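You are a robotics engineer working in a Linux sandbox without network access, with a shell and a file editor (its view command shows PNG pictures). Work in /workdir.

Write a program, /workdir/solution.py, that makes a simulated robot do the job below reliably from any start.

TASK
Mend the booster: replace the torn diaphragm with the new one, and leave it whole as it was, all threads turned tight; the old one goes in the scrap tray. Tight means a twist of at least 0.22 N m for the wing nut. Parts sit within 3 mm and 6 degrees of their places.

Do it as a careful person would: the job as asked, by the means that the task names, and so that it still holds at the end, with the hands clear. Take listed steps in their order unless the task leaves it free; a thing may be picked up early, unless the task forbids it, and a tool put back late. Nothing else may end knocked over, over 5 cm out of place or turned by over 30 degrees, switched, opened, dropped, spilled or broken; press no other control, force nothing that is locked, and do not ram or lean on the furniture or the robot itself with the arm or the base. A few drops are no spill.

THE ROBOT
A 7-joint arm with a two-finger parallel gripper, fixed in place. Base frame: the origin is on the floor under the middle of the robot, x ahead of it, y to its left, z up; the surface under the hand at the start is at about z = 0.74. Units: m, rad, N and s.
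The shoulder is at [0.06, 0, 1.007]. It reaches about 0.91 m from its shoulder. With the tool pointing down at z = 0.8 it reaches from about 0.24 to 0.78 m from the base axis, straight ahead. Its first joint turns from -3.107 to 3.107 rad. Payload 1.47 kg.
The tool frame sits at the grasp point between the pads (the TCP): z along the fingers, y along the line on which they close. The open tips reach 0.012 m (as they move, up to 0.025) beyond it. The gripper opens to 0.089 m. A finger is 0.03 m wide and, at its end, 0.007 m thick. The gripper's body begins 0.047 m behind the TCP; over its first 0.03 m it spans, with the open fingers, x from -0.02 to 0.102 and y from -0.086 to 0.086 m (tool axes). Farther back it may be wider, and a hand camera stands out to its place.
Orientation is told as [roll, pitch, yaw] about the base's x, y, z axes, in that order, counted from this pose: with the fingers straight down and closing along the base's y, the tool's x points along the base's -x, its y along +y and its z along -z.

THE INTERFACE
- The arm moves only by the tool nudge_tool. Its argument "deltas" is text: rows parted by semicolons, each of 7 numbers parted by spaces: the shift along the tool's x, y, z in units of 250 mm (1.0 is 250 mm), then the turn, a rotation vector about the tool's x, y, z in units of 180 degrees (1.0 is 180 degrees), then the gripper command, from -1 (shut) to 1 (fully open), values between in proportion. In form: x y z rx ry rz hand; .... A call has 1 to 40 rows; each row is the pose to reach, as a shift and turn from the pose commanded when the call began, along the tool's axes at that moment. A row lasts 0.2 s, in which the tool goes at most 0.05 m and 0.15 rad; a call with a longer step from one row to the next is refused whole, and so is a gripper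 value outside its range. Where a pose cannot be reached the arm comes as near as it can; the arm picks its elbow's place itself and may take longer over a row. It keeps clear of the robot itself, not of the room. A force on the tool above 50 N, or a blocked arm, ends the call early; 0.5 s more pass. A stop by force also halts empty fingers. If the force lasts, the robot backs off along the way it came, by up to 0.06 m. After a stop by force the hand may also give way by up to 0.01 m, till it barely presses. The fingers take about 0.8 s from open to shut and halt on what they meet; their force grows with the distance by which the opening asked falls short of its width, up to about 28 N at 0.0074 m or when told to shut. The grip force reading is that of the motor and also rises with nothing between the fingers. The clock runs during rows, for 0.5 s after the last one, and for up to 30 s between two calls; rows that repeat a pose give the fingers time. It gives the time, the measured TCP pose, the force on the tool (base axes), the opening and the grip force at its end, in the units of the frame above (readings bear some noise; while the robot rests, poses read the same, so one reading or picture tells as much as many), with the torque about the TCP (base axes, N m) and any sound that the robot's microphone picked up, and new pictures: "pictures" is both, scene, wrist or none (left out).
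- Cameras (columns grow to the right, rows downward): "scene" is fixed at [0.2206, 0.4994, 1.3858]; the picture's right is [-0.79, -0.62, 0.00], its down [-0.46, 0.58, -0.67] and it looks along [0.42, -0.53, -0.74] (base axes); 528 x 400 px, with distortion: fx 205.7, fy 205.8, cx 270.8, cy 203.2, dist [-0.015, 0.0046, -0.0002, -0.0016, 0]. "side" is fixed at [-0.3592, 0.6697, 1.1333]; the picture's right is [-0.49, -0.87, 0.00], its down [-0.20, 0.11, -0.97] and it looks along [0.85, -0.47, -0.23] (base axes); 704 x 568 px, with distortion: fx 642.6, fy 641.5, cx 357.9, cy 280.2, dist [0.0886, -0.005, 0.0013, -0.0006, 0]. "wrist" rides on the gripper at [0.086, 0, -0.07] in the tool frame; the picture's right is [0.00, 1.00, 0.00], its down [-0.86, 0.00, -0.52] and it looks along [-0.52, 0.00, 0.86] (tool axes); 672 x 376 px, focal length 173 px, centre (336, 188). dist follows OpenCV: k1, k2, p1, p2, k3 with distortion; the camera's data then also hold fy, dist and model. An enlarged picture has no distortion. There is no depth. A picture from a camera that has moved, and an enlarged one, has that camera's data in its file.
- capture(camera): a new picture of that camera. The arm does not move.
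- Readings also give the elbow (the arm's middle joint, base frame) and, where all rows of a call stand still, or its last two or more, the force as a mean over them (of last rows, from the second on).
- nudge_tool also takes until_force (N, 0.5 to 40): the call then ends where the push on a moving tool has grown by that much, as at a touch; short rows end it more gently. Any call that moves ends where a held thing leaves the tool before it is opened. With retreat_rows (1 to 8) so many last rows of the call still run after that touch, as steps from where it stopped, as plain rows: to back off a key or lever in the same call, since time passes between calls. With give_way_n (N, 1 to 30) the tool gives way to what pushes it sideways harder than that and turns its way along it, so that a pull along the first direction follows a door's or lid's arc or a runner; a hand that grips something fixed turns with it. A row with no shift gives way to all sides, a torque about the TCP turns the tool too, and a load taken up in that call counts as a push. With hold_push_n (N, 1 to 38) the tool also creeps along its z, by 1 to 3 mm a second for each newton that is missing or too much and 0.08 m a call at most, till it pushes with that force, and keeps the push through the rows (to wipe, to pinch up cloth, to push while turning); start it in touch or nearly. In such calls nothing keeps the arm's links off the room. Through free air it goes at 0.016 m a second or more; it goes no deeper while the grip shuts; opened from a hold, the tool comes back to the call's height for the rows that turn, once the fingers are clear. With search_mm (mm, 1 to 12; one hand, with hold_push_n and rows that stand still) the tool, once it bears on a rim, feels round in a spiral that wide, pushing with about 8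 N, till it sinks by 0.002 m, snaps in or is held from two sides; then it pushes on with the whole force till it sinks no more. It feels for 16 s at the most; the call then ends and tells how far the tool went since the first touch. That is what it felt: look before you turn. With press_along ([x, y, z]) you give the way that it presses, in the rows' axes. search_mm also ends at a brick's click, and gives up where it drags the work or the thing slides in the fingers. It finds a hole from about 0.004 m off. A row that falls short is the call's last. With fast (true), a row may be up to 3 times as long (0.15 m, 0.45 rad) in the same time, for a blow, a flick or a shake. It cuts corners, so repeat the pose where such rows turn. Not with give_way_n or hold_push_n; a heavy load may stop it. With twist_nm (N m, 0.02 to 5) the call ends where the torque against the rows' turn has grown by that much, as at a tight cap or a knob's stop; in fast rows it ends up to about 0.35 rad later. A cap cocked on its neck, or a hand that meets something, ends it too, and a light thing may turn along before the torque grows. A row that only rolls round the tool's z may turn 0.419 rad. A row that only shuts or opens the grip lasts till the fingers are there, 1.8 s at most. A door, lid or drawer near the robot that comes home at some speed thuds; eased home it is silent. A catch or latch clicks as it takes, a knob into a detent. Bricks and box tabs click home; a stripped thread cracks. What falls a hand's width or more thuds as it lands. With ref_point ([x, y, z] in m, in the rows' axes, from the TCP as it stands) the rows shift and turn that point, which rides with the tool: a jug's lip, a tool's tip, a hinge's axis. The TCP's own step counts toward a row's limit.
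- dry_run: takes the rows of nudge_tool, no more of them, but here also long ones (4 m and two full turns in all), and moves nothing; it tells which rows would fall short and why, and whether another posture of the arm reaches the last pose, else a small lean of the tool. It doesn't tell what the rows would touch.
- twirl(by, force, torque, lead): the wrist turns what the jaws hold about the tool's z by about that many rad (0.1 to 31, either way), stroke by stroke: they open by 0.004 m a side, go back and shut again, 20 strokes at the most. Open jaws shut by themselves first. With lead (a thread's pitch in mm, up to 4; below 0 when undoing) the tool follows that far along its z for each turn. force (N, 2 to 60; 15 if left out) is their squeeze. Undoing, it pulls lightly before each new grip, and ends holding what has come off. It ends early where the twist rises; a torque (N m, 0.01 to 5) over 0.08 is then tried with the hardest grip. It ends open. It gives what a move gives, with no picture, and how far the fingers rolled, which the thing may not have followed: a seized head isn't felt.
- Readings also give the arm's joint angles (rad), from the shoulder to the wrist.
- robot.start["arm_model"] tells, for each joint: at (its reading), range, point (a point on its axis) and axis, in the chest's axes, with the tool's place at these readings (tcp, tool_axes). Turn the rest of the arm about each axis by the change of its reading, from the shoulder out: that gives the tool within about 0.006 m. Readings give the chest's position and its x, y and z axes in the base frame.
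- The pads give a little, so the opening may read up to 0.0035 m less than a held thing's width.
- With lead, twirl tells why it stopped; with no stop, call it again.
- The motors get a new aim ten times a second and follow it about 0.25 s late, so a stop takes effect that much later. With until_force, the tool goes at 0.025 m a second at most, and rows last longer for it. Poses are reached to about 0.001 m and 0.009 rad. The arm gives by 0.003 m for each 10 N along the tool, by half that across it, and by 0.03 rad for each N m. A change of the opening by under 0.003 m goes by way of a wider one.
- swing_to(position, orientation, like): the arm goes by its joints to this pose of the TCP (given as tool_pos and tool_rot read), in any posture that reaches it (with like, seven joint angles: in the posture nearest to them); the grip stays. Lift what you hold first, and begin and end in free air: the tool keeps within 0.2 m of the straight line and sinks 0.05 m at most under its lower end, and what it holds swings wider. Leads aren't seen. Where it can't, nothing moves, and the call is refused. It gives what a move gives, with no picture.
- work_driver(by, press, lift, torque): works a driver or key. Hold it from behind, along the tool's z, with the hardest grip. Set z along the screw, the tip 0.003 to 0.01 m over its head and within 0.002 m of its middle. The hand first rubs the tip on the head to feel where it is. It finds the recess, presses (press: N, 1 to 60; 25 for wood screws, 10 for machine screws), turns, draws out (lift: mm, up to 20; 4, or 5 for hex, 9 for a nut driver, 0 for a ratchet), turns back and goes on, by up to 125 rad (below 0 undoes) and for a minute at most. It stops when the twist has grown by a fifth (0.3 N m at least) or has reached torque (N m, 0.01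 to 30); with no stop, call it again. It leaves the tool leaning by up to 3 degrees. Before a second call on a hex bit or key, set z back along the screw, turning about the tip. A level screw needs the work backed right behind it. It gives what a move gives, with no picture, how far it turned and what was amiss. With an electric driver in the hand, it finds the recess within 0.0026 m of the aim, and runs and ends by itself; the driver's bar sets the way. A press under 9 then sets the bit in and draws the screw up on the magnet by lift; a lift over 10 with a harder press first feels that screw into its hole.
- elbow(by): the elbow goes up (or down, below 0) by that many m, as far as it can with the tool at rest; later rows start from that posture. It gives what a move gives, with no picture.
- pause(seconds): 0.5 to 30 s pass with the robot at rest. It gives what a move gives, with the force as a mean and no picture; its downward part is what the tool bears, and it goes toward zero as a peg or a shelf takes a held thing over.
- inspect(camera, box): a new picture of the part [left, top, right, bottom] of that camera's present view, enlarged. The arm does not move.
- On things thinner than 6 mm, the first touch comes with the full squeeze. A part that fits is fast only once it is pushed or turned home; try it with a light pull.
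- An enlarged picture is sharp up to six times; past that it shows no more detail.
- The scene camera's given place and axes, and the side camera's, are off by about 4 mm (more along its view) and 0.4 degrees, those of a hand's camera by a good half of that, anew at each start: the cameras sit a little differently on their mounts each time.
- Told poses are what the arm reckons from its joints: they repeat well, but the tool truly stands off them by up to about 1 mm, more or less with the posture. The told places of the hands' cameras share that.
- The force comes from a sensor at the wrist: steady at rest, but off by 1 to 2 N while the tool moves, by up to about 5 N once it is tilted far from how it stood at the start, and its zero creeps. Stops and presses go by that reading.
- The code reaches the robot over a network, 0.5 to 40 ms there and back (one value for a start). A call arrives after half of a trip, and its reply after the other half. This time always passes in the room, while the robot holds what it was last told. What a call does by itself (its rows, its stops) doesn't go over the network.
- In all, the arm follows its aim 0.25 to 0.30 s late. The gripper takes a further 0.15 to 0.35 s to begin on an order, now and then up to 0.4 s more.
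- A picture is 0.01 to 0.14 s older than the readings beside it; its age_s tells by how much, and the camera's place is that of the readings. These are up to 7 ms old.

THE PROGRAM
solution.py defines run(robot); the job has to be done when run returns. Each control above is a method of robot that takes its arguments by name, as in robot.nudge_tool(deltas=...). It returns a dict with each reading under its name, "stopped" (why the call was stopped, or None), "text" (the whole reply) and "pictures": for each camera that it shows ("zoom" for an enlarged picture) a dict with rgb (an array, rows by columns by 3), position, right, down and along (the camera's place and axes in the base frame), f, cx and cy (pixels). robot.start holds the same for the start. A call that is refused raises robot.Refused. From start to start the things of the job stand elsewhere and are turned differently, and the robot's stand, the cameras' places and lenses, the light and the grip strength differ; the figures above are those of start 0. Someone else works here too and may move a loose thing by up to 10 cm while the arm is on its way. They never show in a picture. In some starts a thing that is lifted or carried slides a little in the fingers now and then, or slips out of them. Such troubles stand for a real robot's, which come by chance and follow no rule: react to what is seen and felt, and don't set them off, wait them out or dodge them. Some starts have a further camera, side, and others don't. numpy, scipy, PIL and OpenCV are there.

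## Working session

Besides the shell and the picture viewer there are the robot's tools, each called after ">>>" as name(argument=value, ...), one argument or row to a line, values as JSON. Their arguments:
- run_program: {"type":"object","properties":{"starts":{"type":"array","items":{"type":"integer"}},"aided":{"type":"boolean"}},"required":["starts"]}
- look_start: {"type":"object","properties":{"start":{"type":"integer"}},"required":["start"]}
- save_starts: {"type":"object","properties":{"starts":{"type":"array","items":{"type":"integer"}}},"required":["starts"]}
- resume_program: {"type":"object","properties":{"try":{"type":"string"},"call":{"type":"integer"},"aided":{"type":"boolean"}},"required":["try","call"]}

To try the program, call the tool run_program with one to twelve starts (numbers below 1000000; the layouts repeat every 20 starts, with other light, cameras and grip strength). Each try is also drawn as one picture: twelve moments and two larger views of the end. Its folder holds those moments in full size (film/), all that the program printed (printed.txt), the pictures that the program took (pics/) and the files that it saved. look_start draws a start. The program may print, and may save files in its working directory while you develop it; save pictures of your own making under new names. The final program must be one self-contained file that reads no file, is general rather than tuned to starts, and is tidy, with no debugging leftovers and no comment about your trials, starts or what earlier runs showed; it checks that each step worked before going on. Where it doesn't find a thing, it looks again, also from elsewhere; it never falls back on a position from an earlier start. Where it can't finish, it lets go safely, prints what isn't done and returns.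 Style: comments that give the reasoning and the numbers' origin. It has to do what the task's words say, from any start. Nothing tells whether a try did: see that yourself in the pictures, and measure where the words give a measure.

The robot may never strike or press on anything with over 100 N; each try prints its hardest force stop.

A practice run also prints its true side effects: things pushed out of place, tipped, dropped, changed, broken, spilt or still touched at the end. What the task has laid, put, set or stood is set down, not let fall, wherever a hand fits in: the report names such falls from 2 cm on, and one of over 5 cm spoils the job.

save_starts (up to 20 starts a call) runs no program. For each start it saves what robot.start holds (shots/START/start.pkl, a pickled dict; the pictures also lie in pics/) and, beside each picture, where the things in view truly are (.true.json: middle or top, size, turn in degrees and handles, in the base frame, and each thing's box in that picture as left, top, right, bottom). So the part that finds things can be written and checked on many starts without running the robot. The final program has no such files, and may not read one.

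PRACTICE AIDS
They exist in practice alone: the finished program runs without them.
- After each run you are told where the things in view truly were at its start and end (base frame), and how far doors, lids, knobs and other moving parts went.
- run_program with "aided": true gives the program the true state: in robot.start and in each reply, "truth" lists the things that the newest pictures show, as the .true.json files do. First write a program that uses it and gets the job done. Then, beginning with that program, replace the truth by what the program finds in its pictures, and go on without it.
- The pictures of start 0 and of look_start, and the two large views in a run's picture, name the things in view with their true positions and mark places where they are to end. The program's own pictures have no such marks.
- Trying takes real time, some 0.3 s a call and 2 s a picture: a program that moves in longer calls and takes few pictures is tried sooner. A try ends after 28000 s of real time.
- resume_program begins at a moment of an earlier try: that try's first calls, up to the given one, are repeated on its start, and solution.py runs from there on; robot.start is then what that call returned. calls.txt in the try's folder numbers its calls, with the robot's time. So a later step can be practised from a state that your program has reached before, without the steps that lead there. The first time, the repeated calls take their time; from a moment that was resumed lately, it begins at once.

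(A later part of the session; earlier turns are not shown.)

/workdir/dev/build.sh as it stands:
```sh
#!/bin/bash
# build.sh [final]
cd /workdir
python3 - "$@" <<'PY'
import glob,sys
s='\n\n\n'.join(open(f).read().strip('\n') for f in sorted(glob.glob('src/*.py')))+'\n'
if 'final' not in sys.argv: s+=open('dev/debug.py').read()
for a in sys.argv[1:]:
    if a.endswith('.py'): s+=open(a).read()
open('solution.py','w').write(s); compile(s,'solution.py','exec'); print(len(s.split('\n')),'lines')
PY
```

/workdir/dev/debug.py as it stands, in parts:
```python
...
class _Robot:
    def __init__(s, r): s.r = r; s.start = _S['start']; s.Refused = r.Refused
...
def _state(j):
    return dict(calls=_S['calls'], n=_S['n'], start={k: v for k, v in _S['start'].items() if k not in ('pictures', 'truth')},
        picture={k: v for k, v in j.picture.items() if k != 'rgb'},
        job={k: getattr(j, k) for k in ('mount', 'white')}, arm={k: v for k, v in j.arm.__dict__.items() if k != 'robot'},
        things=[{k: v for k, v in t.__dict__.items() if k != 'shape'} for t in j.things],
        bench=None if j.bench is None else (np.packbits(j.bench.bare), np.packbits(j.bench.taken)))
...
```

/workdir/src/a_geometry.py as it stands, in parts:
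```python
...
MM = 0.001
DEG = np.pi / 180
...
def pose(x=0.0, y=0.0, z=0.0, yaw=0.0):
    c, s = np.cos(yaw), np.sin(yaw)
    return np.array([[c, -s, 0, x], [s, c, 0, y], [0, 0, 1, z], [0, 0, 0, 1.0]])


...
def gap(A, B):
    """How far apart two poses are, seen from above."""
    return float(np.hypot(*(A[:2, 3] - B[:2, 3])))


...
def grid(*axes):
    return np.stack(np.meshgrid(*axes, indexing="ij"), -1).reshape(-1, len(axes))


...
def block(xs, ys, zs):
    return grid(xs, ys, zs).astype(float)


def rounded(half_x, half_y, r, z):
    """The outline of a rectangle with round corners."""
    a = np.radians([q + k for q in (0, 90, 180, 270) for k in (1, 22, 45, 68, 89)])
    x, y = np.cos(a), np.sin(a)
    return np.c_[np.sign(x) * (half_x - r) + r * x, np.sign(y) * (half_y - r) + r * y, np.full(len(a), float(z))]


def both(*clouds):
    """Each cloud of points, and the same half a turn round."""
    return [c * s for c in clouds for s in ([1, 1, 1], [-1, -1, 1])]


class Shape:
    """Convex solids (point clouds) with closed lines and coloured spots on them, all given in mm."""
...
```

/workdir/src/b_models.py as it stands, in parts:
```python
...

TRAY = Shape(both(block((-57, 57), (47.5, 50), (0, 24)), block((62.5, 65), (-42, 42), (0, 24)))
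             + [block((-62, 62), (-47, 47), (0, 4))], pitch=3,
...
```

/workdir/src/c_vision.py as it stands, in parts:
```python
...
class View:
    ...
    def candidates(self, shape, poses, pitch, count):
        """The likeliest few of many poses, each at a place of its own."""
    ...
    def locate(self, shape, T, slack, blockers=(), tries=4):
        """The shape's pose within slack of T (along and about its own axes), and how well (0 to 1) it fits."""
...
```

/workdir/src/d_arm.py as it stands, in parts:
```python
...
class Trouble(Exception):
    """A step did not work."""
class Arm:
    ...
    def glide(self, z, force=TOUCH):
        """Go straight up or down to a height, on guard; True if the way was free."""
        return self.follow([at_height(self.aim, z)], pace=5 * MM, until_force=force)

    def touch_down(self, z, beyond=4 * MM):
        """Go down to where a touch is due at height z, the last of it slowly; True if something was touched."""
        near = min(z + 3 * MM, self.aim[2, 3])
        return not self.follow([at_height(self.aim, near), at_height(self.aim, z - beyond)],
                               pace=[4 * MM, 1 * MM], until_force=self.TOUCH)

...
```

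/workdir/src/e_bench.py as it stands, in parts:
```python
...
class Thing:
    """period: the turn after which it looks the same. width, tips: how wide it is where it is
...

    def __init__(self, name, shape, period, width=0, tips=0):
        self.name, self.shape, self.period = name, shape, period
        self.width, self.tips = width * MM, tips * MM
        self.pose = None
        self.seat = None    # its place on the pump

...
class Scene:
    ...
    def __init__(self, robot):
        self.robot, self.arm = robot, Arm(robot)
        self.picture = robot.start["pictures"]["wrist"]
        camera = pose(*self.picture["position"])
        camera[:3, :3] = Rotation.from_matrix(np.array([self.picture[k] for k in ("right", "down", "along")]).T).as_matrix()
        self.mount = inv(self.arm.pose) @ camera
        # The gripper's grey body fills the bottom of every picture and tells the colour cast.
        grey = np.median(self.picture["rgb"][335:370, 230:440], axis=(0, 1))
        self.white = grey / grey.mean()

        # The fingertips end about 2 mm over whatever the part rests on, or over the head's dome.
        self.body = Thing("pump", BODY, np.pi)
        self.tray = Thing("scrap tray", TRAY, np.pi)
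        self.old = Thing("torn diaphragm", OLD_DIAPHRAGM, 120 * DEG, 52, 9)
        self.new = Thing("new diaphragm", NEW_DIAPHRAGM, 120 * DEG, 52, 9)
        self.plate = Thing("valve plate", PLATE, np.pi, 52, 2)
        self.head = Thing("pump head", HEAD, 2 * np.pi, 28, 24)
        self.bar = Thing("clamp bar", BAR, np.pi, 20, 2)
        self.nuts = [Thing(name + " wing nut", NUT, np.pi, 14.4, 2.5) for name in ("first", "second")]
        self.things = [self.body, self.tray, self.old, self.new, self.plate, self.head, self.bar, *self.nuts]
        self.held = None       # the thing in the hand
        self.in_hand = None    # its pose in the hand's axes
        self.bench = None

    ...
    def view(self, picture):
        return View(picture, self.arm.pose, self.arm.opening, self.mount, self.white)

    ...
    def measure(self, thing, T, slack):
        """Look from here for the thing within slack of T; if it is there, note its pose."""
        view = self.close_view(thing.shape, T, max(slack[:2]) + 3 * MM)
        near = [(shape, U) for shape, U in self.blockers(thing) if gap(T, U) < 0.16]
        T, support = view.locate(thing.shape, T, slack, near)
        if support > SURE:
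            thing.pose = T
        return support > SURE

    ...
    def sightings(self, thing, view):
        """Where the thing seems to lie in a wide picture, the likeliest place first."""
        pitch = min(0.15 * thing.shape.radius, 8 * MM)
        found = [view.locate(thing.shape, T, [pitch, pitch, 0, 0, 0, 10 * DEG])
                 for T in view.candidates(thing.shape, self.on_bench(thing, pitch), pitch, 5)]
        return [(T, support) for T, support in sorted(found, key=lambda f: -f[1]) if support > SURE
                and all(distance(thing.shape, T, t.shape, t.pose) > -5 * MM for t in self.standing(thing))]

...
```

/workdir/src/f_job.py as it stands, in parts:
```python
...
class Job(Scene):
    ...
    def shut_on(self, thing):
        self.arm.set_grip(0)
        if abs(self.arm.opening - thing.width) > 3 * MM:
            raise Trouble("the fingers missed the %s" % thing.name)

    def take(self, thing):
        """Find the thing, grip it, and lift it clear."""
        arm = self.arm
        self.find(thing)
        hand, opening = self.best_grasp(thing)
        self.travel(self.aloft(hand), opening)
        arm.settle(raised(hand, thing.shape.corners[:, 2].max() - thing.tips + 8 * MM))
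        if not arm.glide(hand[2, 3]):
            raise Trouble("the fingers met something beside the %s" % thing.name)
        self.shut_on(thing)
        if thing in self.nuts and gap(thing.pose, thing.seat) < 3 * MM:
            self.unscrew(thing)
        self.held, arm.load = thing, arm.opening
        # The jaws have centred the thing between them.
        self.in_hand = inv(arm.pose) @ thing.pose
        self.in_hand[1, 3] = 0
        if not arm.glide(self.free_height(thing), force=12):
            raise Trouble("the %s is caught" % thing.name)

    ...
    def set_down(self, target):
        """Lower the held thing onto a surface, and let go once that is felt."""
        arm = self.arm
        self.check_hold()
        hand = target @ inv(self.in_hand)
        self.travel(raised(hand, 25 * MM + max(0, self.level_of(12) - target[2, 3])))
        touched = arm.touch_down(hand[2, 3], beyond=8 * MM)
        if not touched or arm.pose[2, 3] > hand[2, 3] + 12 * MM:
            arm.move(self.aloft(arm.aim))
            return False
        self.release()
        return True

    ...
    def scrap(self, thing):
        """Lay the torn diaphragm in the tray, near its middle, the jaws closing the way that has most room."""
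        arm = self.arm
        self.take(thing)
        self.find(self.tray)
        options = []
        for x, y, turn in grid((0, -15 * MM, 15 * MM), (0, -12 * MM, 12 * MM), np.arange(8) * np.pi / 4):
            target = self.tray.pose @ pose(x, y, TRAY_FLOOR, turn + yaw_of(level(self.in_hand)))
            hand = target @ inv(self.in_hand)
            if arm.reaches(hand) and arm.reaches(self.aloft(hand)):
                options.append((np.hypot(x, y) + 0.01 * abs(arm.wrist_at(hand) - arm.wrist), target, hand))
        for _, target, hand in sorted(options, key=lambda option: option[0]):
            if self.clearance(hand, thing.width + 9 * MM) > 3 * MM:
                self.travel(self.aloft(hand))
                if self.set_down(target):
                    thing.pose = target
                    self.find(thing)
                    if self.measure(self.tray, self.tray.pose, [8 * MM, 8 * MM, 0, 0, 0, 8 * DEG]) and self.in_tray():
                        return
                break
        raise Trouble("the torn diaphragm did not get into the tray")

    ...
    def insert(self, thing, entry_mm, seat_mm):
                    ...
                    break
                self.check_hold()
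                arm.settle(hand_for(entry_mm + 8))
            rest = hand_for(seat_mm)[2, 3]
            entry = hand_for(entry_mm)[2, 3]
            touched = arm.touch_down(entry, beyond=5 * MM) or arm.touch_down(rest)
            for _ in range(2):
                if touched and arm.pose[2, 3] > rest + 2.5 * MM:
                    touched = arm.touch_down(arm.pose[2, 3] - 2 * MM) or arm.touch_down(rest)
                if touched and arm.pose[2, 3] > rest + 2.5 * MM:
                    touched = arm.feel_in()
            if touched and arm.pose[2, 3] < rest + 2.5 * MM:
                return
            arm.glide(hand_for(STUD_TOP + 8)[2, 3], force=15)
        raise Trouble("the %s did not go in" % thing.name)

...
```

View /workdir/v/a.png

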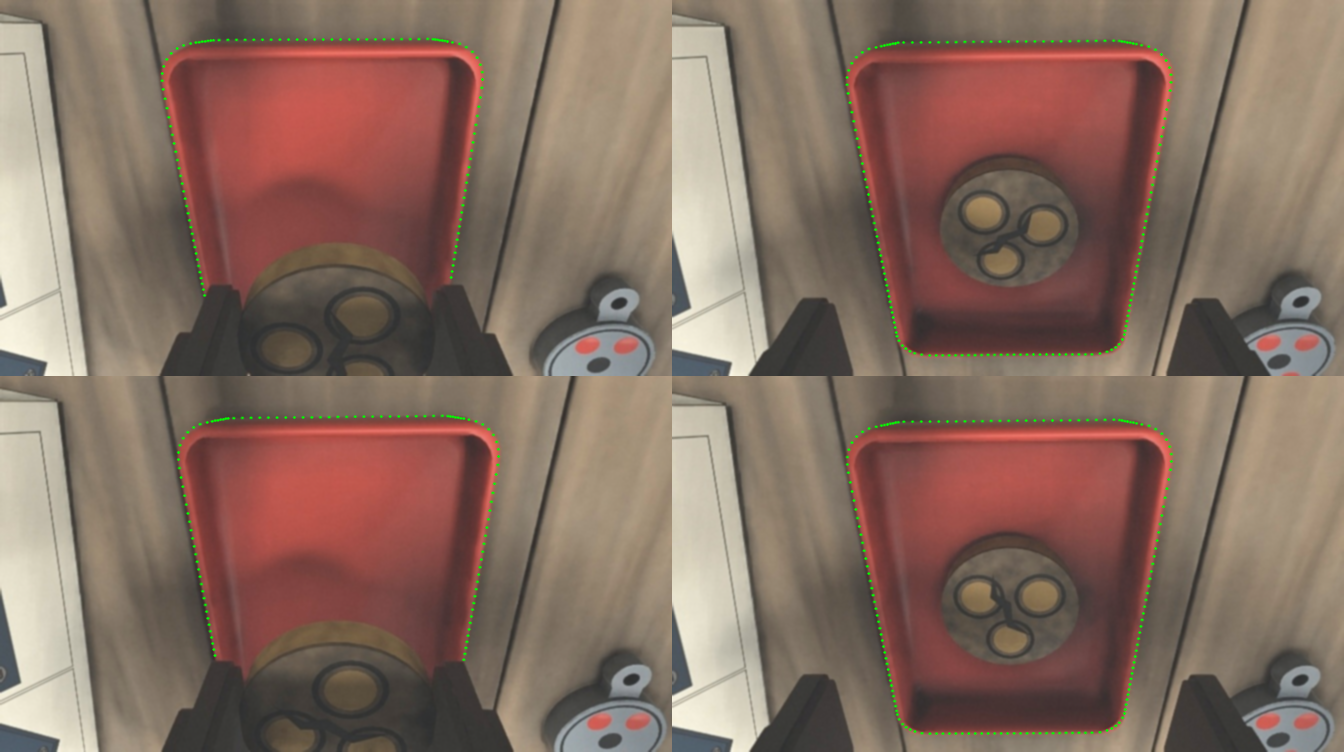

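```bash
cd /workdir; python3 - <<'E'
p='/workdir/src/b_models.py'; s=open(p).read()
a=s.index("TRAY = Shape("); b=s.index("TRAY_FLOOR")
s=s[:a]+'''# Of the smooth tray only the silhouette shows; its walls matter to the fingers alone.
TRAY = Shape(both(block((-64, 64), (47.5, 50.5), (0, 24)), block((62.5, 66), (-49, 49), (0, 24)))
             + [block((-63, 63), (-48, 48), (0, 4))], pitch=3)
TRAY_OUTLINE = Shape([np.vstack([rounded(66.5 - inset, 51 - inset, 12.5 - inset, z)
                                 for inset, z in ((2, 0), (0, 21), (0.6, 22.5), (1.8, 23.3), (3, 23.5))])],
                     pitch=3, tints={"red": np.c_[grid((-48, 0, 48), (-34, 34)), [12] * 6]})
'''+s[b:]
open(p,'w').write(s)
p='/workdir/src/e_bench.py'; s=open(p).read()
s=s.replace('''    def __init__(self, name, shape, period, width=0, tips=0):
        self.name, self.shape, self.period = name, shape, period
''','''    def __init__(self, name, shape, period, width=0, tips=0, look=None):
        self.name, self.shape, self.look, self.period = name, shape, look or shape, period
''')
s=s.replace('Thing("scrap tray", TRAY, np.pi)','Thing("scrap tray", TRAY, np.pi, look=TRAY_OUTLINE)')
s=s.replace("T, support = view.locate(thing.shape, T, slack, near)","T, support = view.locate(thing.look, T, slack, near)")
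s=s.replace("view.locate(thing.shape, T, [pitch, pitch, 0, 0, 0, 10 * DEG])\n                 for T in view.candidates(thing.shape,","view.locate(thing.look, T, [pitch, pitch, 0, 0, 0, 10 * DEG], tries=2)\n                 for T in view.candidates(thing.look,")
open(p,'w').write(s)
p='/workdir/src/d_arm.py'; s=open(p).read()
s=s.replace("def touch_down(self, z, beyond=4 * MM):","def touch_down(self, z, beyond=9 * MM):")
open(p,'w').write(s)
p='/workdir/src/f_job.py'; s=open(p).read()
s=s.replace("arm.touch_down(hand[2, 3], beyond=8 * MM)","arm.touch_down(hand[2, 3], beyond=12 * MM)")
s=s.replace('''        if not arm.glide(hand[2, 3]):
            raise Trouble("the fingers met something beside the %s" % thing.name)
        self.shut_on(thing)
''','''        # Someone may have moved it while the hand was on its way.
        seen = thing.pose
        if not self.measure(thing, seen, [3 * MM, 3 * MM, 0, 0, 0, 6 * DEG]) or gap(seen, thing.pose) > 2 * MM:
            raise Trouble("the %s has been moved" % thing.name)
        if not arm.glide(hand[2, 3]):
            raise Trouble("the fingers met something beside the %s" % thing.name)
        self.shut_on(thing)
''')
s=s.replace("touched = arm.touch_down(arm.pose[2, 3] - 2 * MM) or arm.touch_down(rest)","touched = arm.touch_down(rest)")
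open(p,'w').write(s)
p='/workdir/dev/debug.py'; s=open(p).read()
s=s.replace("if k != 'shape'}","if k not in ('shape', 'look')}")
open(p,'w').write(s)
E
grep -n "def insert" -A28 src/f_job.py; dev/build.sh
```

```text
182:    def insert(self, thing, entry_mm, seat_mm):
183-        """Lower the held thing past the height where it must find its way in, down to where it comes to rest."""
184-        arm = self.arm
185-
186-        def hand_for(height_mm):
187-            return at_height(self.seat_pose(thing), self.level_of(height_mm)) @ inv(self.in_hand)
188-
189-        self.travel(self.aloft(hand_for(STUD_TOP + 8)))
190-        for _ in range(3):
191-            self.check_hold()
192-            if self.clearance(hand_for(seat_mm), thing.width + 9 * MM) < -MM:
193-                break
194-            arm.settle(hand_for(STUD_TOP + 8))
195-            if entry_mm < STUD_TOP - 20:
196-                if not arm.glide(hand_for(entry_mm + 8)[2, 3]):
197-                    break
198-                self.check_hold()
199-                arm.settle(hand_for(entry_mm + 8))
200-            rest = hand_for(seat_mm)[2, 3]
201-            entry = hand_for(entry_mm)[2, 3]
202-            touched = arm.touch_down(entry, beyond=5 * MM) or arm.touch_down(rest)
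203-            for _ in range(2):
204-                if touched and arm.pose[2, 3] > rest + 2.5 * MM:
205-                    touched = arm.touch_down(rest)
206-                if touched and arm.pose[2, 3] > rest + 2.5 * MM:
207-                    touched = arm.feel_in()
208-            if touched and arm.pose[2, 3] < rest + 2.5 * MM:
209-                return
210-            arm.glide(hand_for(STUD_TOP + 8)[2, 3], force=15)
1438 lines
```

```bash
cd /workdir; sed -i 's/^                    touched = arm.touch_down(rest)$/                    touched = arm.touch_down(arm.pose[2, 3] - 2 * MM, beyond=5 * MM) or arm.touch_down(rest)/' src/f_job.py; dev/build.sh
```

```text
1438 lines
```

>>> run_program(
  starts=[2,4,5,6,7,8,9,11,12,13,14,15],
  aided=true,
)

```text
start 2: the program ran to its end; ended at 726 s after 375 calls; force stops 0; side effects: none; picture: runs/014_start2/film.png
truly, at the start (base frame, m): diaphragm middle [0.174, 0.466, 0.749], turned 103.0 degrees; valve plate middle [0.399, 0.4, 0.837], turned -45.0 degrees; pump head middle [0.399, 0.4, 0.86], turned -45.0 degrees; clamp bar middle [0.399, 0.4, 0.881], turned -45.0 degrees; wing nut middle [0.374, 0.425, 0.897], turned -45.0 degrees; wing nut middle [0.425, 0.374, 0.897], turned -45.0 degrees; torn diaphragm middle [0.399, 0.4, 0.821], turned -45.0 degrees; scrap top [0.576, 0.237, 0.744], turned -45.0 degrees; scrap tray middle [0.576, 0.237, 0.752], turned -45.0 degrees
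truly, at the end (base frame, m): diaphragm middle [0.244, 0.442, 0.749], turned 14.0 degrees; valve plate middle [0.229, 0.626, 0.747], turned -45.0 degrees; pump head middle [0.428, 0.202, 0.756], turned 135.0 degrees; clamp bar middle [0.286, 0.513, 0.745], turned -45.0 degrees; wing nut middle [0.286, 0.371, 0.751], turned 134.0 degrees; wing nut middle [0.372, 0.286, 0.751], turned -45.0 degrees; torn diaphragm middle [0.4, 0.4, 0.821], turned -45.0 degrees; scrap top [0.576, 0.237, 0.744], turned -45.0 degrees; leaflet middle [0.529, 0.658, 0.873], turned -31.0 degrees; scrap tray middle [0.576, 0.237, 0.752], turned -45.0 degrees
.54  -2.85   0.17 176.44] truth [0.244, 0.443, 0.879] y12.0 t2
 673.4 c345       touch_down 0.7712 -> True (-139.3 -79.2 31.8 y-0.1 t1.9) F[-0.3  0.1  1.2] Tz0.00 w50.8 j7 -0.80
 679.1 c349 put_on new diaphragm
 679.1 c349   take new diaphragm
 679.1 c349     find new diaphragm
 681.8 c352         locate v66 NEW_DIAPHRAGM (-140.0 -79.8 0.0 y176.7 t0.0) q0.77 moved [-0.03 -0.25  0.    0.    0.    0.24]
 681.8 c352     best_grasp new diaphragm ->  (-140.0 -79.8 31.3 y-3.3 t0.0) w72
 686.0 c355     settle (-140.0 -79.8 48.3 y-3.3 t0.0) ->  (-140.2 -79.8 48.4 y-3.1 t0.2) F[-0.1  0.5  0.5] Tz-0.01 w72.0 j7 -0.75
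 686.0 c356       locate v67 NEW_DIAPHRAGM (-140.0 -79.5 0.0 y176.5 t0.0) q0.63 moved [ 0.02 -0.25  0.    0.    0.   -0.21]
 687.5 c357     glide 0.7719 -> True (-140.6 -79.0 31.2 y-3.1 t0.2) F[-0.2  0.5  0.1] Tz-0.02 w72.0 j7 -0.72
 689.5 c358     shut_on new diaphragm ->  (-140.5 -78.9 31.4 y-3.2 t0.2) F[-0.2  0.4  0.1] Tz0.00 w51.1 j7 -0.72
 690.4 c359     glide 0.7819 -> True (-140.5 -78.9 40.8 y-3.2 t0.2) F[-0.6  0.3 -0.7] Tz-0.01 w51.1 j7 -0.74
 690.4 c359   insert new diaphragm 78.5000 72.0000
 698.0 c363         locate v68 NEW_DIAPHRAGM (-0.2 0.9 184.2 y-0.4 t1.7) q0.81 moved [-0.63 -0.04  1.04  0.   -1.59 -0.36]
 698.0 c363     check_hold  ->  [  0.46  -0.05 -30.3   -2.85  -0.01 179.32] truth [0.4, 0.4, 0.932] y-165.0 t0
 699.9 c364     settle (-0.5 -0.0 197.1 y-179.3 t1.8) ->  (-0.9 0.1 196.5 y-179.4 t1.7) F[-0.2  0.5 -0.4] Tz-0.02 w51.1 j7 1.78
 704.0 c365     glide 0.8574 -> False (-1.0 0.9 121.5 y-179.4 t1.7) F[-0.4  0.2  0.8] Tz-0.01 w51.1 j7 1.85
Could not put on the new diaphragm: the new diaphragm did not go in
 704.0 c365 let_go 
 708.3 c366   glide 0.9539 -> True (-0.4 0.6 213.7 y-179.4 t1.7) F[-0.2  0.4 -0.6] Tz-0.02 w51.1 j7 1.77
 708.3 c366   park new diaphragm
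 714.7 c368     set_down (-140.0 -80.0 0.0 y179.3 t0.0)
 714.7 c369           locate v69 NEW_DIAPHRAGM (-140.3 -79.6 131.2 y179.0 t0.6) q0.86 moved [-0.01  0.02  0.06 -0.   -0.54 -0.03]
 714.7 c369       check_hold  ->  [  0.57  -0.02 -30.24  -3.69  -0.01 179.28] truth [0.244, 0.442, 0.879] y14.0 t1
 720.5 c371       touch_down 0.7709 -> True (-139.9 -78.5 31.7 y0.1 t2.4) F[-0.3  0.3  0.6] Tz-0.01 w51.1 j7 -0.84
Not done: put on the new diaphragm; put on the valve plate; put on the pump head; put on the clamp bar; screw on the first wing nut; screw on the second wing nut; tighten the first wing nut; tighten the second wing nut; tighten the first wing nut; stand clear
cpu 41

start 4: the program ran to its end; ended at 984 s after 527 calls; force stops 0; side effects: none; picture: runs/014_start4/film.png
truly, at the start (base frame, m): diaphragm middle [0.506, -0.147, 0.749], turned 69.0 degrees; valve plate middle [0.615, -0.1, 0.837], turned -90.0 degrees; pump head middle [0.615, -0.1, 0.86], turned -90.0 degrees; clamp bar middle [0.615, -0.1, 0.881], turned -90.0 degrees; wing nut middle [0.615, -0.064, 0.897], turned -90.0 degrees; wing nut middle [0.615, -0.136, 0.897], turned -90.0 degrees; torn diaphragm middle [0.615, -0.1, 0.821], turned -90.0 degrees; scrap top [0.625, -0.34, 0.744], turned -90.0 degrees
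truly, at the end (base frame, m): diaphragm middle [0.614, -0.101, 0.821], turned -90.0 degrees; valve plate middle [0.615, -0.1, 0.837], turned -90.0 degrees; pump head middle [0.615, -0.1, 0.86], turned -90.0 degrees; clamp bar middle [0.615, -0.1, 0.881], turned -90.0 degrees; wing nut middle [0.615, -0.064, 0.897], turned -2.0 degrees; wing nut middle [0.615, -0.136, 0.897], turned 29.0 degrees; torn diaphragm middle [0.624, -0.34, 0.753], turned -135.0 degrees; scrap top [0.625, -0.34, 0.744], turned -90.0 degrees; scrap tray middle [0.625, -0.34, 0.752], turned -90.0 degrees; leaflet middle [0.846, -0.053, 0.873], turned -99.0 degrees
2 c475   turn_nut second wing nut -0.0800 ->  (36.0 0.3 173.4 y-39.4 t0.3) F[ 2.4 -2.1 -0.3] Tz0.33 w14.4 j7 -1.04
 923.2 c478   mean_twist  -> 0.1925 
 924.3 c479   turn_nut second wing nut -0.0800 ->  (36.0 0.4 173.4 y-43.9 t0.3) F[ 2.7 -2.2 -0.2] Tz0.30 w14.4 j7 -0.97
 927.3 c482   mean_twist  -> 0.19 
 928.5 c483   turn_nut second wing nut -0.0800 ->  (36.0 0.4 173.4 y-48.4 t0.2) F[ 2.6 -2.1 -0.2] Tz0.25 w14.4 j7 -0.89
 929.6 c484   turn_nut second wing nut -0.0800 ->  (36.0 0.4 173.4 y-52.9 t0.3) F[ 2.7 -2.3 -0.2] Tz0.25 w14.4 j7 -0.82
 930.8 c485   turn_nut second wing nut -0.0800 ->  (36.0 0.4 173.4 y-57.5 t0.3) F[ 2.8 -2.1 -0.2] Tz0.33 w14.4 j7 -0.74
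 933.8 c488   mean_twist  -> 0.25 
 934.9 c489   turn_nut second wing nut -0.0800 ->  (36.0 0.4 173.4 y-62.2 t0.2) F[ 2.4 -2.2 -0. ] Tz0.29 w14.4 j7 -0.67
 936.0 c490   turn_nut second wing nut -0.0800 ->  (36.1 0.4 173.4 y-66.6 t0.3) F[ 2.5 -2.  -0. ] Tz0.34 w14.4 j7 -0.59
 939.0 c493   mean_twist  -> 0.2625 
 940.2 c494   turn_nut second wing nut -0.0800 ->  (36.1 0.4 173.4 y-71.2 t0.1) F[ 1.8 -2.3  0. ] Tz0.31 w14.9 j7 -0.52
 943.2 c497   mean_twist  -> 0.325 
 944.3 c498   turn_nut second wing nut -0.0800 ->  (36.1 0.4 173.5 y-75.6 t0.4) F[ 2.3 -2.6  0.1] Tz0.36 w14.9 j7 -0.44
 947.4 c501   mean_twist  -> 0.27999999999999997 
 948.5 c502   turn_nut second wing nut -0.0800 ->  (36.2 0.4 173.5 y-80.3 t0.3) F[ 2.2 -2.1  0.2] Tz0.44 w14.9 j7 -0.37
 951.5 c505   mean_twist  -> 0.4175 
 954.2 c507 == step 15
 954.2 c507 tighten first wing nut
 960.4 c510     locate v66 NUT (-36.0 0.0 146.8 y-90.9 t0.0) q0.83 moved [ 0.01  0.4   0.41  0.    0.   20.05]
 965.8 c513   settle (-36.0 0.0 200.2 y-90.9 t0.0) ->  (-35.3 -0.1 199.8 y-90.8 t0.1) F[-0.9  0.1  0. ] Tz0.02 w45.6 j7 -0.05
 967.5 c514   glide 0.9129 -> True (-36.3 0.0 174.0 y-90.8 t0.1) F[-0.9  0.2 -0.1] Tz0.02 w45.6 j7 -0.05
 970.6 c517   mean_twist  -> 0.0125 
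 972.3 c518   shut_on first wing nut ->  (-35.7 -0.1 174.5 y-90.8 t0.1) F[-0.9 -0.8  0.1] Tz0.01 w14.9 j7 -0.05
 973.0 c519   turn_nut first wing nut -0.2000 ->  (-35.7 0.1 174.5 y-102.1 t0.1) F[-0.7 -0.5  0.1] Tz0.06 w14.9 j7 0.14
 974.2 c520   turn_nut first wing nut -0.0800 ->  (-35.7 0.1 174.5 y-106.8 t0.2) F[-0.9 -0.5  0.2] Tz-0.06 w14.4 j7 0.22
 975.3 c521   turn_nut first wing nut -0.0800 ->  (-35.7 0.2 174.5 y-110.6 t0.2) F[-0.7 -0.5  0.4] Tz0.37 w14.4 j7 0.29
 978.3 c524   mean_twist  -> 0.34500000000000003 
 981.0 c526 == step 16
 981.0 c526 stand_clear 
The booster is mended.
cpu 36

start 5: the program ran to its end; ended at 611 s after 312 calls; force stops 0; side effects: none; picture: runs/014_start5/film.png
truly, at the start (base frame, m): diaphragm middle [0.323, 0.216, 0.749], turned -42.0 degrees; valve plate middle [0.435, 0.294, 0.837], turned -45.0 degrees; pump head middle [0.435, 0.294, 0.86], turned -45.0 degrees; clamp bar middle [0.435, 0.294, 0.881], turned -45.0 degrees; wing nut middle [0.409, 0.319, 0.897], turned -45.0 degrees; wing nut middle [0.46, 0.268, 0.897], turned -45.0 degrees; torn diaphragm middle [0.435, 0.294, 0.821], turned -45.0 degrees; scrap top [0.612, 0.131, 0.744], turned -45.0 degrees; red plug middle [0.684, -0.125, 0.746], turned 45.0 degrees; scrap tray middle [0.612, 0.131, 0.752], turned -45.0 degrees
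truly, at the end (base frame, m): diaphragm middle [0.435, 0.294, 0.821], turned -45.0 degrees; valve plate middle [0.439, 0.296, 0.893], turned 128.0 degrees; pump head middle [0.464, 0.095, 0.756], turned -45.0 degrees; clamp bar middle [0.279, 0.364, 0.745], turned 135.0 degrees; wing nut middle [0.408, 0.179, 0.751], turned -45.0 degrees; wing nut middle [0.35, 0.378, 0.751], turned 134.0 degrees; torn diaphragm middle [0.612, 0.133, 0.753], turned 0.0 degrees; scrap top [0.612, 0.131, 0.744], turned -45.0 degrees
Tz0.01 w51.6 j7 1.00
 506.9 c262         !! ['the tool went since the first touch: [0.0025, 0.0017, -0.0088]', 'stopped in row 25: it sank and bears again, or is held from two sides; the commanded pose is now the measured one']
 506.9 c262     feel_in  -> True (0.9 3.4 170.7 y-178.5 t1.9) F[ 0.2 -0.5  6.9] Tz0.02 w51.6 j7 0.95
 508.6 c263     touch_down 0.9084 -> True (1.0 3.6 170.6 y-178.5 t2.0) F[ 0.  -0.6  1.4] Tz0.02 w51.6 j7 0.95
 516.2 c264         !! ['the tool went since the first touch: [-0.0004, -0.0007, -0.0007]', 'stopped in row 30: it sank and bears again, or is held from two sides; the commanded pose is now the measured one']
 516.2 c264     feel_in  -> True (1.4 2.9 169.7 y-178.4 t2.5) F[-0.1 -0.7  7.8] Tz0.05 w51.6 j7 0.94
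 517.5 c265     glide 0.9298 -> False (1.3 3.2 171.1 y-178.3 t2.4) F[ 1.   1.5 -2.5] Tz0.06 w51.6 j7 0.94
 517.5 c266         locate v50 PLATE (-0.5 3.5 148.2 y2.1 t17.1) q0.56 moved [ -0.25   0.07   0.09  -0.04 -14.75   0.34]
 517.5 c266     check_hold  ->  [   1.      0.08  -22.97   23.3    -0.23 -178.2 ] truth [0.438, 0.295, 0.894] y129.0 t17
Could not put on the valve plate: the valve plate did not go in
 517.5 c266 let_go 
 519.5 c267   glide 0.9559 -> False (1.5 3.2 171.7 y-178.3 t2.5) F[ 1.4  1.9 -3.6] Tz0.09 w51.6 j7 0.94
 519.5 c267   park valve plate
 521.1 c268       !! ['stopped in row 3: the held thing left the tool; the commanded pose is now the measured one']
Could not put on the valve plate: the part slipped out of the fingers
 521.1 c268 let_go 
 523.8 c270 put_on valve plate
 523.8 c270   take valve plate
 523.8 c270     find valve plate
 559.3 c287         locate v57 PLATE (289.4 -19.4 0.0 y-16.2 t0.0) q0.12 moved [-10.54  -7.29   0.     0.     0.   -15.88]
Could not put on the valve plate: the valve plate is nowhere to be seen
 564.6 c289 let_go 
 565.6 c290 put_on valve plate
 565.6 c290   take valve plate
 565.6 c290     find valve plate
 582.6 c299         locate v62 PLATE (288.2 -16.4 0.0 y146.7 t0.0) q0.12 moved [ 0.48  5.45  0.    0.    0.   12.61]
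 605.3 c309         locate v66 PLATE (290.3 -16.1 0.0 y-16.3 t0.0) q0.12 moved [-10.53  -3.96   0.     0.     0.   -15.47]
Could not put on the valve plate: the valve plate is nowhere to be seen
 610.1 c311 let_go 
Not done: put on the valve plate; put on the pump head; put on the clamp bar; screw on the first wing nut; screw on the second wing nut; tighten the first wing nut; tighten the second wing nut; tighten the first wing nut; stand clear
cpu 36

start 6: the program ran to its end; ended at 965 s after 502 calls; force stops 0; side effects: none; picture: runs/014_start6/film.png
truly, at the start (base frame, m): diaphragm middle [0.36, 0.49, 0.749], turned 108.0 degrees; valve plate middle [0.435, 0.293, 0.837], turned -45.0 degrees; pump head middle [0.435, 0.293, 0.86], turned -45.0 degrees; clamp bar middle [0.435, 0.293, 0.881], turned -45.0 degrees; wing nut middle [0.409, 0.319, 0.897], turned -45.0 degrees; wing nut middle [0.46, 0.268, 0.897], turned -45.0 degrees; torn diaphragm middle [0.435, 0.293, 0.821], turned -45.0 degrees; scrap top [0.612, 0.131, 0.744], turned -45.0 degrees
truly, at the end (base frame, m): diaphragm middle [0.435, 0.294, 0.821], turned -45.0 degrees; valve plate middle [0.435, 0.294, 0.837], turned -45.0 degrees; pump head middle [0.435, 0.294, 0.86], turned -45.0 degrees; clamp bar middle [0.435, 0.293, 0.881], turned 135.0 degrees; wing nut middle [0.409, 0.319, 0.897], turned 42.0 degrees; wing nut middle [0.46, 0.268, 0.897], turned 75.0 degrees; torn diaphragm middle [0.611, 0.131, 0.753], turned -45.0 degrees; scrap top [0.612, 0.131, 0.744], turned -45.0 degrees; scrap tray middle [0.612, 0.131, 0.752], turned -45.0 degrees
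173.5 y-38.0 t0.2) F[-0.5 -0.6  0.3] Tz0.28 w14.3 j7 -1.08
 906.2 c457   turn_nut second wing nut -0.0800 ->  (36.0 -0.2 173.5 y-42.5 t0.3) F[-0.5 -0.8  0.2] Tz0.27 w14.3 j7 -1.00
 907.4 c458   turn_nut second wing nut -0.0800 ->  (36.0 -0.2 173.5 y-47.0 t0.3) F[-0.6 -0.5  0.2] Tz0.25 w14.3 j7 -0.92
 908.6 c459   turn_nut second wing nut -0.0800 ->  (36.0 -0.2 173.4 y-51.9 t0.3) F[-0.7 -0.5  0.1] Tz0.19 w14.3 j7 -0.83
 909.8 c460   turn_nut second wing nut -0.0800 ->  (36.0 -0.2 173.4 y-56.2 t0.4) F[-0.6 -0.4  0.1] Tz0.20 w14.3 j7 -0.76
 911.0 c461   turn_nut second wing nut -0.0800 ->  (36.0 -0.2 173.4 y-60.9 t0.3) F[-0.4 -0.6  0.2] Tz0.24 w14.3 j7 -0.68
 912.2 c462   turn_nut second wing nut -0.0800 ->  (36.0 -0.2 173.4 y-65.1 t0.3) F[-0.3 -0.7  0.2] Tz0.42 w14.3 j7 -0.60
 915.2 c465   mean_twist  -> 0.255 
 916.5 c466   turn_nut second wing nut -0.0800 ->  (36.0 -0.2 173.4 y-69.9 t0.3) F[-0.2 -0.7  0.4] Tz0.43 w14.9 j7 -0.52
 919.5 c469   mean_twist  -> 0.23249999999999998 
 920.7 c470   turn_nut second wing nut -0.0800 ->  (36.1 -0.1 173.4 y-74.2 t0.3) F[-0.3 -0.8  0.4] Tz0.51 w14.9 j7 -0.45
 923.8 c473   mean_twist  -> 0.2975 
 925.0 c474   turn_nut second wing nut -0.0800 ->  (36.1 -0.1 173.4 y-78.8 t0.3) F[-0.2 -0.9  0.7] Tz0.39 w14.9 j7 -0.36
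 928.1 c477   mean_twist  -> 0.34750000000000003 
 930.9 c479 == step 15
 930.9 c479 tighten first wing nut
 937.1 c482     locate v67 NUT (-36.5 -0.2 146.0 y-88.6 t0.0) q0.77 moved [ 0.03  0.66  0.64  0.    0.   20.03]
 941.8 c484   settle (-36.0 0.0 199.5 y-88.6 t0.0) ->  (-35.9 0.3 199.5 y-88.7 t0.2) F[-0.3 -0.2  0. ] Tz0.01 w46.5 j7 -0.05
 943.5 c485   glide 0.9131 -> True (-36.0 0.1 173.0 y-88.7 t0.2) F[-0.5 -0.2  0. ] Tz0.00 w46.5 j7 -0.04
 946.6 c488   mean_twist  -> -0.0075 
 948.4 c489   shut_on first wing nut ->  (-36.2 0.3 173.2 y-88.6 t0.1) F[-0.7 -0.1 -0. ] Tz0.08 w14.9 j7 -0.05
 949.2 c490   turn_nut first wing nut -0.2000 ->  (-36.1 0.2 173.2 y-100.0 t0.1) F[-0.5 -0.3 -0.2] Tz0.03 w14.9 j7 0.15
 950.4 c491   turn_nut first wing nut -0.0800 ->  (-36.1 0.2 173.2 y-104.4 t0.1) F[-0.4 -0.2 -0.1] Tz-0.12 w14.3 j7 0.22
 951.6 c492   turn_nut first wing nut -0.0800 ->  (-36.1 0.2 173.2 y-108.3 t0.1) F[-0.4 -0.8  0.4] Tz0.35 w14.3 j7 0.29
 954.7 c495   mean_twist  -> 0.255 
 955.9 c496   turn_nut first wing nut -0.0800 ->  (-36.2 0.1 173.2 y-112.4 t0.2) F[-0.2 -1.1  0.8] Tz0.68 w15.2 j7 0.37
 959.0 c499   mean_twist  -> 0.53 
 961.8 c501 == step 16
 961.8 c501 stand_clear 
The booster is mended.
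cpu 36

start 7: the program ran to its end; ended at 997 s after 526 calls; force stops 0; side effects: none; picture: runs/014_start7/film.png
truly, at the start (base frame, m): diaphragm middle [0.439, 0.258, 0.749], turned -125.0 degrees; valve plate middle [0.364, 0.364, 0.837], turned -45.0 degrees; pump head middle [0.364, 0.364, 0.86], turned -45.0 degrees; clamp bar middle [0.364, 0.364, 0.881], turned -45.0 degrees; wing nut middle [0.339, 0.39, 0.897], turned -45.0 degrees; wing nut middle [0.39, 0.339, 0.897], turned -45.0 degrees; torn diaphragm middle [0.364, 0.364, 0.821], turned -45.0 degrees; scrap top [0.541, 0.202, 0.744], turned -45.0 degrees; scrap tray middle [0.541, 0.202, 0.752], turned -45.0 degrees; leaflet middle [0.597, 0.409, 0.873], turned -43.0 degrees
truly, at the end (base frame, m): diaphragm middle [0.365, 0.364, 0.821], turned 75.0 degrees; valve plate middle [0.364, 0.365, 0.837], turned -45.0 degrees; pump head middle [0.364, 0.365, 0.86], turned -45.0 degrees; clamp bar middle [0.364, 0.364, 0.881], turned -46.0 degrees; wing nut middle [0.339, 0.39, 0.897], turned 58.0 degrees; wing nut middle [0.39, 0.339, 0.897], turned 81.0 degrees; torn diaphragm middle [0.541, 0.203, 0.753], turned 88.0 degrees; scrap top [0.541, 0.202, 0.744], turned -45.0 degrees; scrap tray middle [0.541, 0.202, 0.752], turned -45.0 degrees; leaflet middle [0.597, 0.409, 0.873], turned -43.0 degrees
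75   turn_nut second wing nut -0.0800 ->  (36.2 0.1 174.8 y-36.2 t0.2) F[-0.2 -0.6 -0.3] Tz0.19 w14.4 j7 -0.90
 933.0 c476   turn_nut second wing nut -0.0800 ->  (36.2 0.1 174.7 y-40.4 t0.2) F[-0.1 -0.5 -0.2] Tz0.31 w14.4 j7 -0.83
 936.1 c479   mean_twist  -> 0.1925 
 937.3 c480   turn_nut second wing nut -0.0800 ->  (36.2 0.1 174.7 y-45.0 t0.2) F[-0.2 -0.8 -0.4] Tz0.23 w14.4 j7 -0.75
 938.5 c481   turn_nut second wing nut -0.0800 ->  (36.2 0.1 174.7 y-49.7 t0.2) F[-0.1 -0.8 -0.3] Tz0.41 w14.4 j7 -0.67
 941.5 c484   mean_twist  -> 0.27999999999999997 
 942.7 c485   turn_nut second wing nut -0.0800 ->  (36.1 0.1 174.7 y-54.5 t0.2) F[ 0.1 -0.8 -0.3] Tz0.32 w14.4 j7 -0.59
 945.8 c488   mean_twist  -> 0.26749999999999996 
 947.0 c489   turn_nut second wing nut -0.0800 ->  (36.1 0.1 174.7 y-58.7 t0.3) F[ 0.  -0.8 -0.2] Tz0.30 w14.4 j7 -0.51
 950.1 c492   mean_twist  -> 0.1975 
 951.3 c493   turn_nut second wing nut -0.0800 ->  (36.1 0.1 174.7 y-63.4 t0.3) F[ 0.2 -0.8 -0.1] Tz0.28 w14.7 j7 -0.43
 952.5 c494   turn_nut second wing nut -0.0800 ->  (36.1 0.1 174.7 y-67.6 t0.3) F[ 0.1 -0.7  0. ] Tz0.32 w14.7 j7 -0.35
 955.6 c497   mean_twist  -> 0.26 
 956.8 c498   turn_nut second wing nut -0.0800 ->  (36.1 0.1 174.7 y-72.6 t0.3) F[ 0.1 -0.9  0.3] Tz0.44 w14.7 j7 -0.27
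 959.9 c501   mean_twist  -> 0.3675 
 962.6 c503 == step 15
 962.6 c503 tighten first wing nut
 965.8 c505     locate v66 NUT (-35.8 0.0 146.8 y-72.1 t0.0) q0.81 moved [ 0.08 -0.25  0.76  0.    0.   19.82]
 970.4 c507   settle (-36.0 0.0 200.3 y-72.1 t0.0) ->  (-36.2 -0.3 200.7 y-72.1 t0.2) F[-0.3 -0.2 -0.3] Tz-0.01 w45.6 j7 -0.12
 972.2 c508   glide 0.9142 -> True (-36.2 -0.4 174.3 y-72.1 t0.2) F[-0.4 -0.2 -0.1] Tz-0.01 w45.6 j7 -0.11
 975.3 c511   mean_twist  -> -0.0075 
 977.1 c512   shut_on first wing nut ->  (-35.9 -0.1 174.7 y-72.1 t0.2) F[-0.2 -0.3 -0.3] Tz0.04 w14.7 j7 -0.11
 977.9 c513   turn_nut first wing nut -0.2000 ->  (-35.9 -0.1 174.6 y-83.3 t0.2) F[-0.2 -0.4 -0.4] Tz-0.02 w14.7 j7 0.08
 979.0 c514   turn_nut first wing nut -0.0800 ->  (-35.9 -0.1 174.6 y-88.3 t0.3) F[-0.3 -0.2 -0.3] Tz-0.03 w14.4 j7 0.17
 980.2 c515   turn_nut first wing nut -0.0800 ->  (-35.9 -0.1 174.6 y-92.1 t0.2) F[ 0.  -0.6  0.2] Tz0.38 w14.4 j7 0.23
 983.3 c518   mean_twist  -> 0.32 
 984.5 c519   turn_nut first wing nut -0.0800 ->  (-35.9 -0.1 174.6 y-96.2 t0.3) F[ 0.2 -1.   0.4] Tz0.76 w15.3 j7 0.31
 987.6 c522   mean_twist  -> 0.56 
 990.4 c524 == step 16
 990.4 c524 stand_clear 
The booster is mended.
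cpu 38

start 8: the program ran to its end; ended at 985 s after 511 calls; force stops 0; side effects: none; picture: runs/014_start8/film.png
truly, at the start (base frame, m): diaphragm middle [0.452, 0.228, 0.749], turned -46.0 degrees; valve plate middle [0.541, 0.329, 0.837], turned -45.0 degrees; pump head middle [0.541, 0.329, 0.86], turned -45.0 degrees; clamp bar middle [0.541, 0.329, 0.881], turned -45.0 degrees; wing nut middle [0.515, 0.354, 0.897], turned -45.0 degrees; wing nut middle [0.566, 0.303, 0.897], turned -45.0 degrees; torn diaphragm middle [0.541, 0.329, 0.821], turned -45.0 degrees; scrap top [0.718, 0.166, 0.744], turned -45.0 degrees
truly, at the end (base frame, m): diaphragm middle [0.541, 0.329, 0.821], turned -45.0 degrees; valve plate middle [0.541, 0.33, 0.837], turned -45.0 degrees; pump head middle [0.542, 0.329, 0.86], turned -45.0 degrees; clamp bar middle [0.541, 0.329, 0.881], turned -46.0 degrees; wing nut middle [0.515, 0.354, 0.897], turned 47.0 degrees; wing nut middle [0.566, 0.303, 0.897], turned 70.0 degrees; torn diaphragm middle [0.718, 0.166, 0.753], turned 0.0 degrees; scrap top [0.718, 0.166, 0.744], turned -45.0 degrees; scrap tray middle [0.718, 0.166, 0.752], turned -45.0 degrees
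 1.  -0.   0.6] Tz0.22 w14.4 j7 -1.29
 925.0 c463   turn_nut second wing nut -0.0800 ->  (36.3 -0.3 173.4 y-43.1 t0.2) F[ 1.1 -0.1  0.8] Tz0.24 w14.4 j7 -1.23
 926.2 c464   turn_nut second wing nut -0.0800 ->  (36.3 -0.3 173.4 y-47.7 t0.3) F[0.9 0.3 0.7] Tz0.32 w14.4 j7 -1.16
 929.3 c467   mean_twist  -> 0.1875 
 930.5 c468   turn_nut second wing nut -0.0800 ->  (36.3 -0.3 173.4 y-52.1 t0.3) F[1.2 0.1 0.5] Tz0.27 w14.4 j7 -1.08
 931.7 c469   turn_nut second wing nut -0.0800 ->  (36.3 -0.2 173.4 y-56.9 t0.2) F[ 1.1 -0.   0.6] Tz0.21 w14.4 j7 -1.00
 932.9 c470   turn_nut second wing nut -0.0800 ->  (36.3 -0.2 173.4 y-61.2 t0.3) F[1.1 0.2 0.7] Tz0.26 w14.4 j7 -0.93
 934.1 c471   turn_nut second wing nut -0.0800 ->  (36.2 -0.3 173.4 y-65.9 t0.3) F[1.  0.1 0.8] Tz0.41 w14.4 j7 -0.85
 937.2 c474   mean_twist  -> 0.2475 
 938.4 c475   turn_nut second wing nut -0.0800 ->  (36.2 -0.3 173.4 y-70.2 t0.4) F[1.1 0.1 0.7] Tz0.36 w14.4 j7 -0.78
 941.5 c478   mean_twist  -> 0.27499999999999997 
 942.7 c479   turn_nut second wing nut -0.0800 ->  (36.2 -0.3 173.4 y-74.5 t0.3) F[1.2 0.4 0.8] Tz0.44 w14.4 j7 -0.71
 945.8 c482   mean_twist  -> 0.295 
 947.0 c483   turn_nut second wing nut -0.0800 ->  (36.1 -0.2 173.4 y-79.6 t0.3) F[ 1.3 -0.   1. ] Tz0.39 w14.9 j7 -0.62
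 950.0 c486   mean_twist  -> 0.3275 
 951.2 c487   turn_nut second wing nut -0.0800 ->  (36.1 -0.2 173.4 y-83.9 t0.3) F[1.2 0.2 1. ] Tz0.45 w14.9 j7 -0.55
 954.3 c490   mean_twist  -> 0.36000000000000004 
 956.9 c492 == step 15
 956.9 c492 tighten first wing nut
 960.1 c494     locate v67 NUT (-36.7 0.0 145.2 y-87.6 t0.0) q0.82 moved [ 0.07 -0.36 -0.78  0.    0.   20.16]
 965.8 c497   settle (-36.0 0.0 198.7 y-87.6 t0.0) ->  (-35.7 0.6 199.6 y-87.7 t0.1) F[1.2 0.2 0.4] Tz0.00 w45.6 j7 -0.34
 967.6 c498   glide 0.9126 -> True (-36.7 -0.1 172.2 y-87.7 t0.2) F[1.  0.5 0.5] Tz0.01 w45.6 j7 -0.36
 970.7 c501   mean_twist  -> 0.0075 
 972.5 c502   shut_on first wing nut ->  (-36.1 -0.0 172.5 y-87.8 t0.1) F[1.  0.3 0.6] Tz-0.04 w14.9 j7 -0.36
 973.3 c503   turn_nut first wing nut -0.2000 ->  (-36.1 -0.0 172.4 y-99.1 t0.1) F[1.2 0.1 0.4] Tz0.03 w14.9 j7 -0.18
 974.5 c504   turn_nut first wing nut -0.0800 ->  (-36.0 -0.1 172.4 y-103.6 t0.2) F[0.7 0.5 0.5] Tz-0.01 w14.4 j7 -0.10
 975.6 c505   turn_nut first wing nut -0.0800 ->  (-36.0 -0.1 172.4 y-107.5 t0.1) F[1.1 0.  1. ] Tz0.39 w14.4 j7 -0.04
 978.8 c508   mean_twist  -> 0.35750000000000004 
 981.5 c510 == step 16
 981.5 c510 stand_clear 
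The booster is mended.
cpu 35

start 9: the program ran to its end; ended at 677 s after 373 calls; force stops 0; side effects: none; picture: runs/014_start9/film.png
truly, at the start (base frame, m): diaphragm middle [0.346, 0.274, 0.749], turned 4.0 degrees; valve plate middle [0.435, 0.364, 0.837], turned -45.0 degrees; pump head middle [0.435, 0.364, 0.86], turned -45.0 degrees; clamp bar middle [0.435, 0.364, 0.881], turned -45.0 degrees; wing nut middle [0.409, 0.39, 0.897], turned -45.0 degrees; wing nut middle [0.46, 0.339, 0.897], turned -45.0 degrees; torn diaphragm middle [0.435, 0.364, 0.821], turned -45.0 degrees; scrap top [0.612, 0.202, 0.744], turned -45.0 degrees
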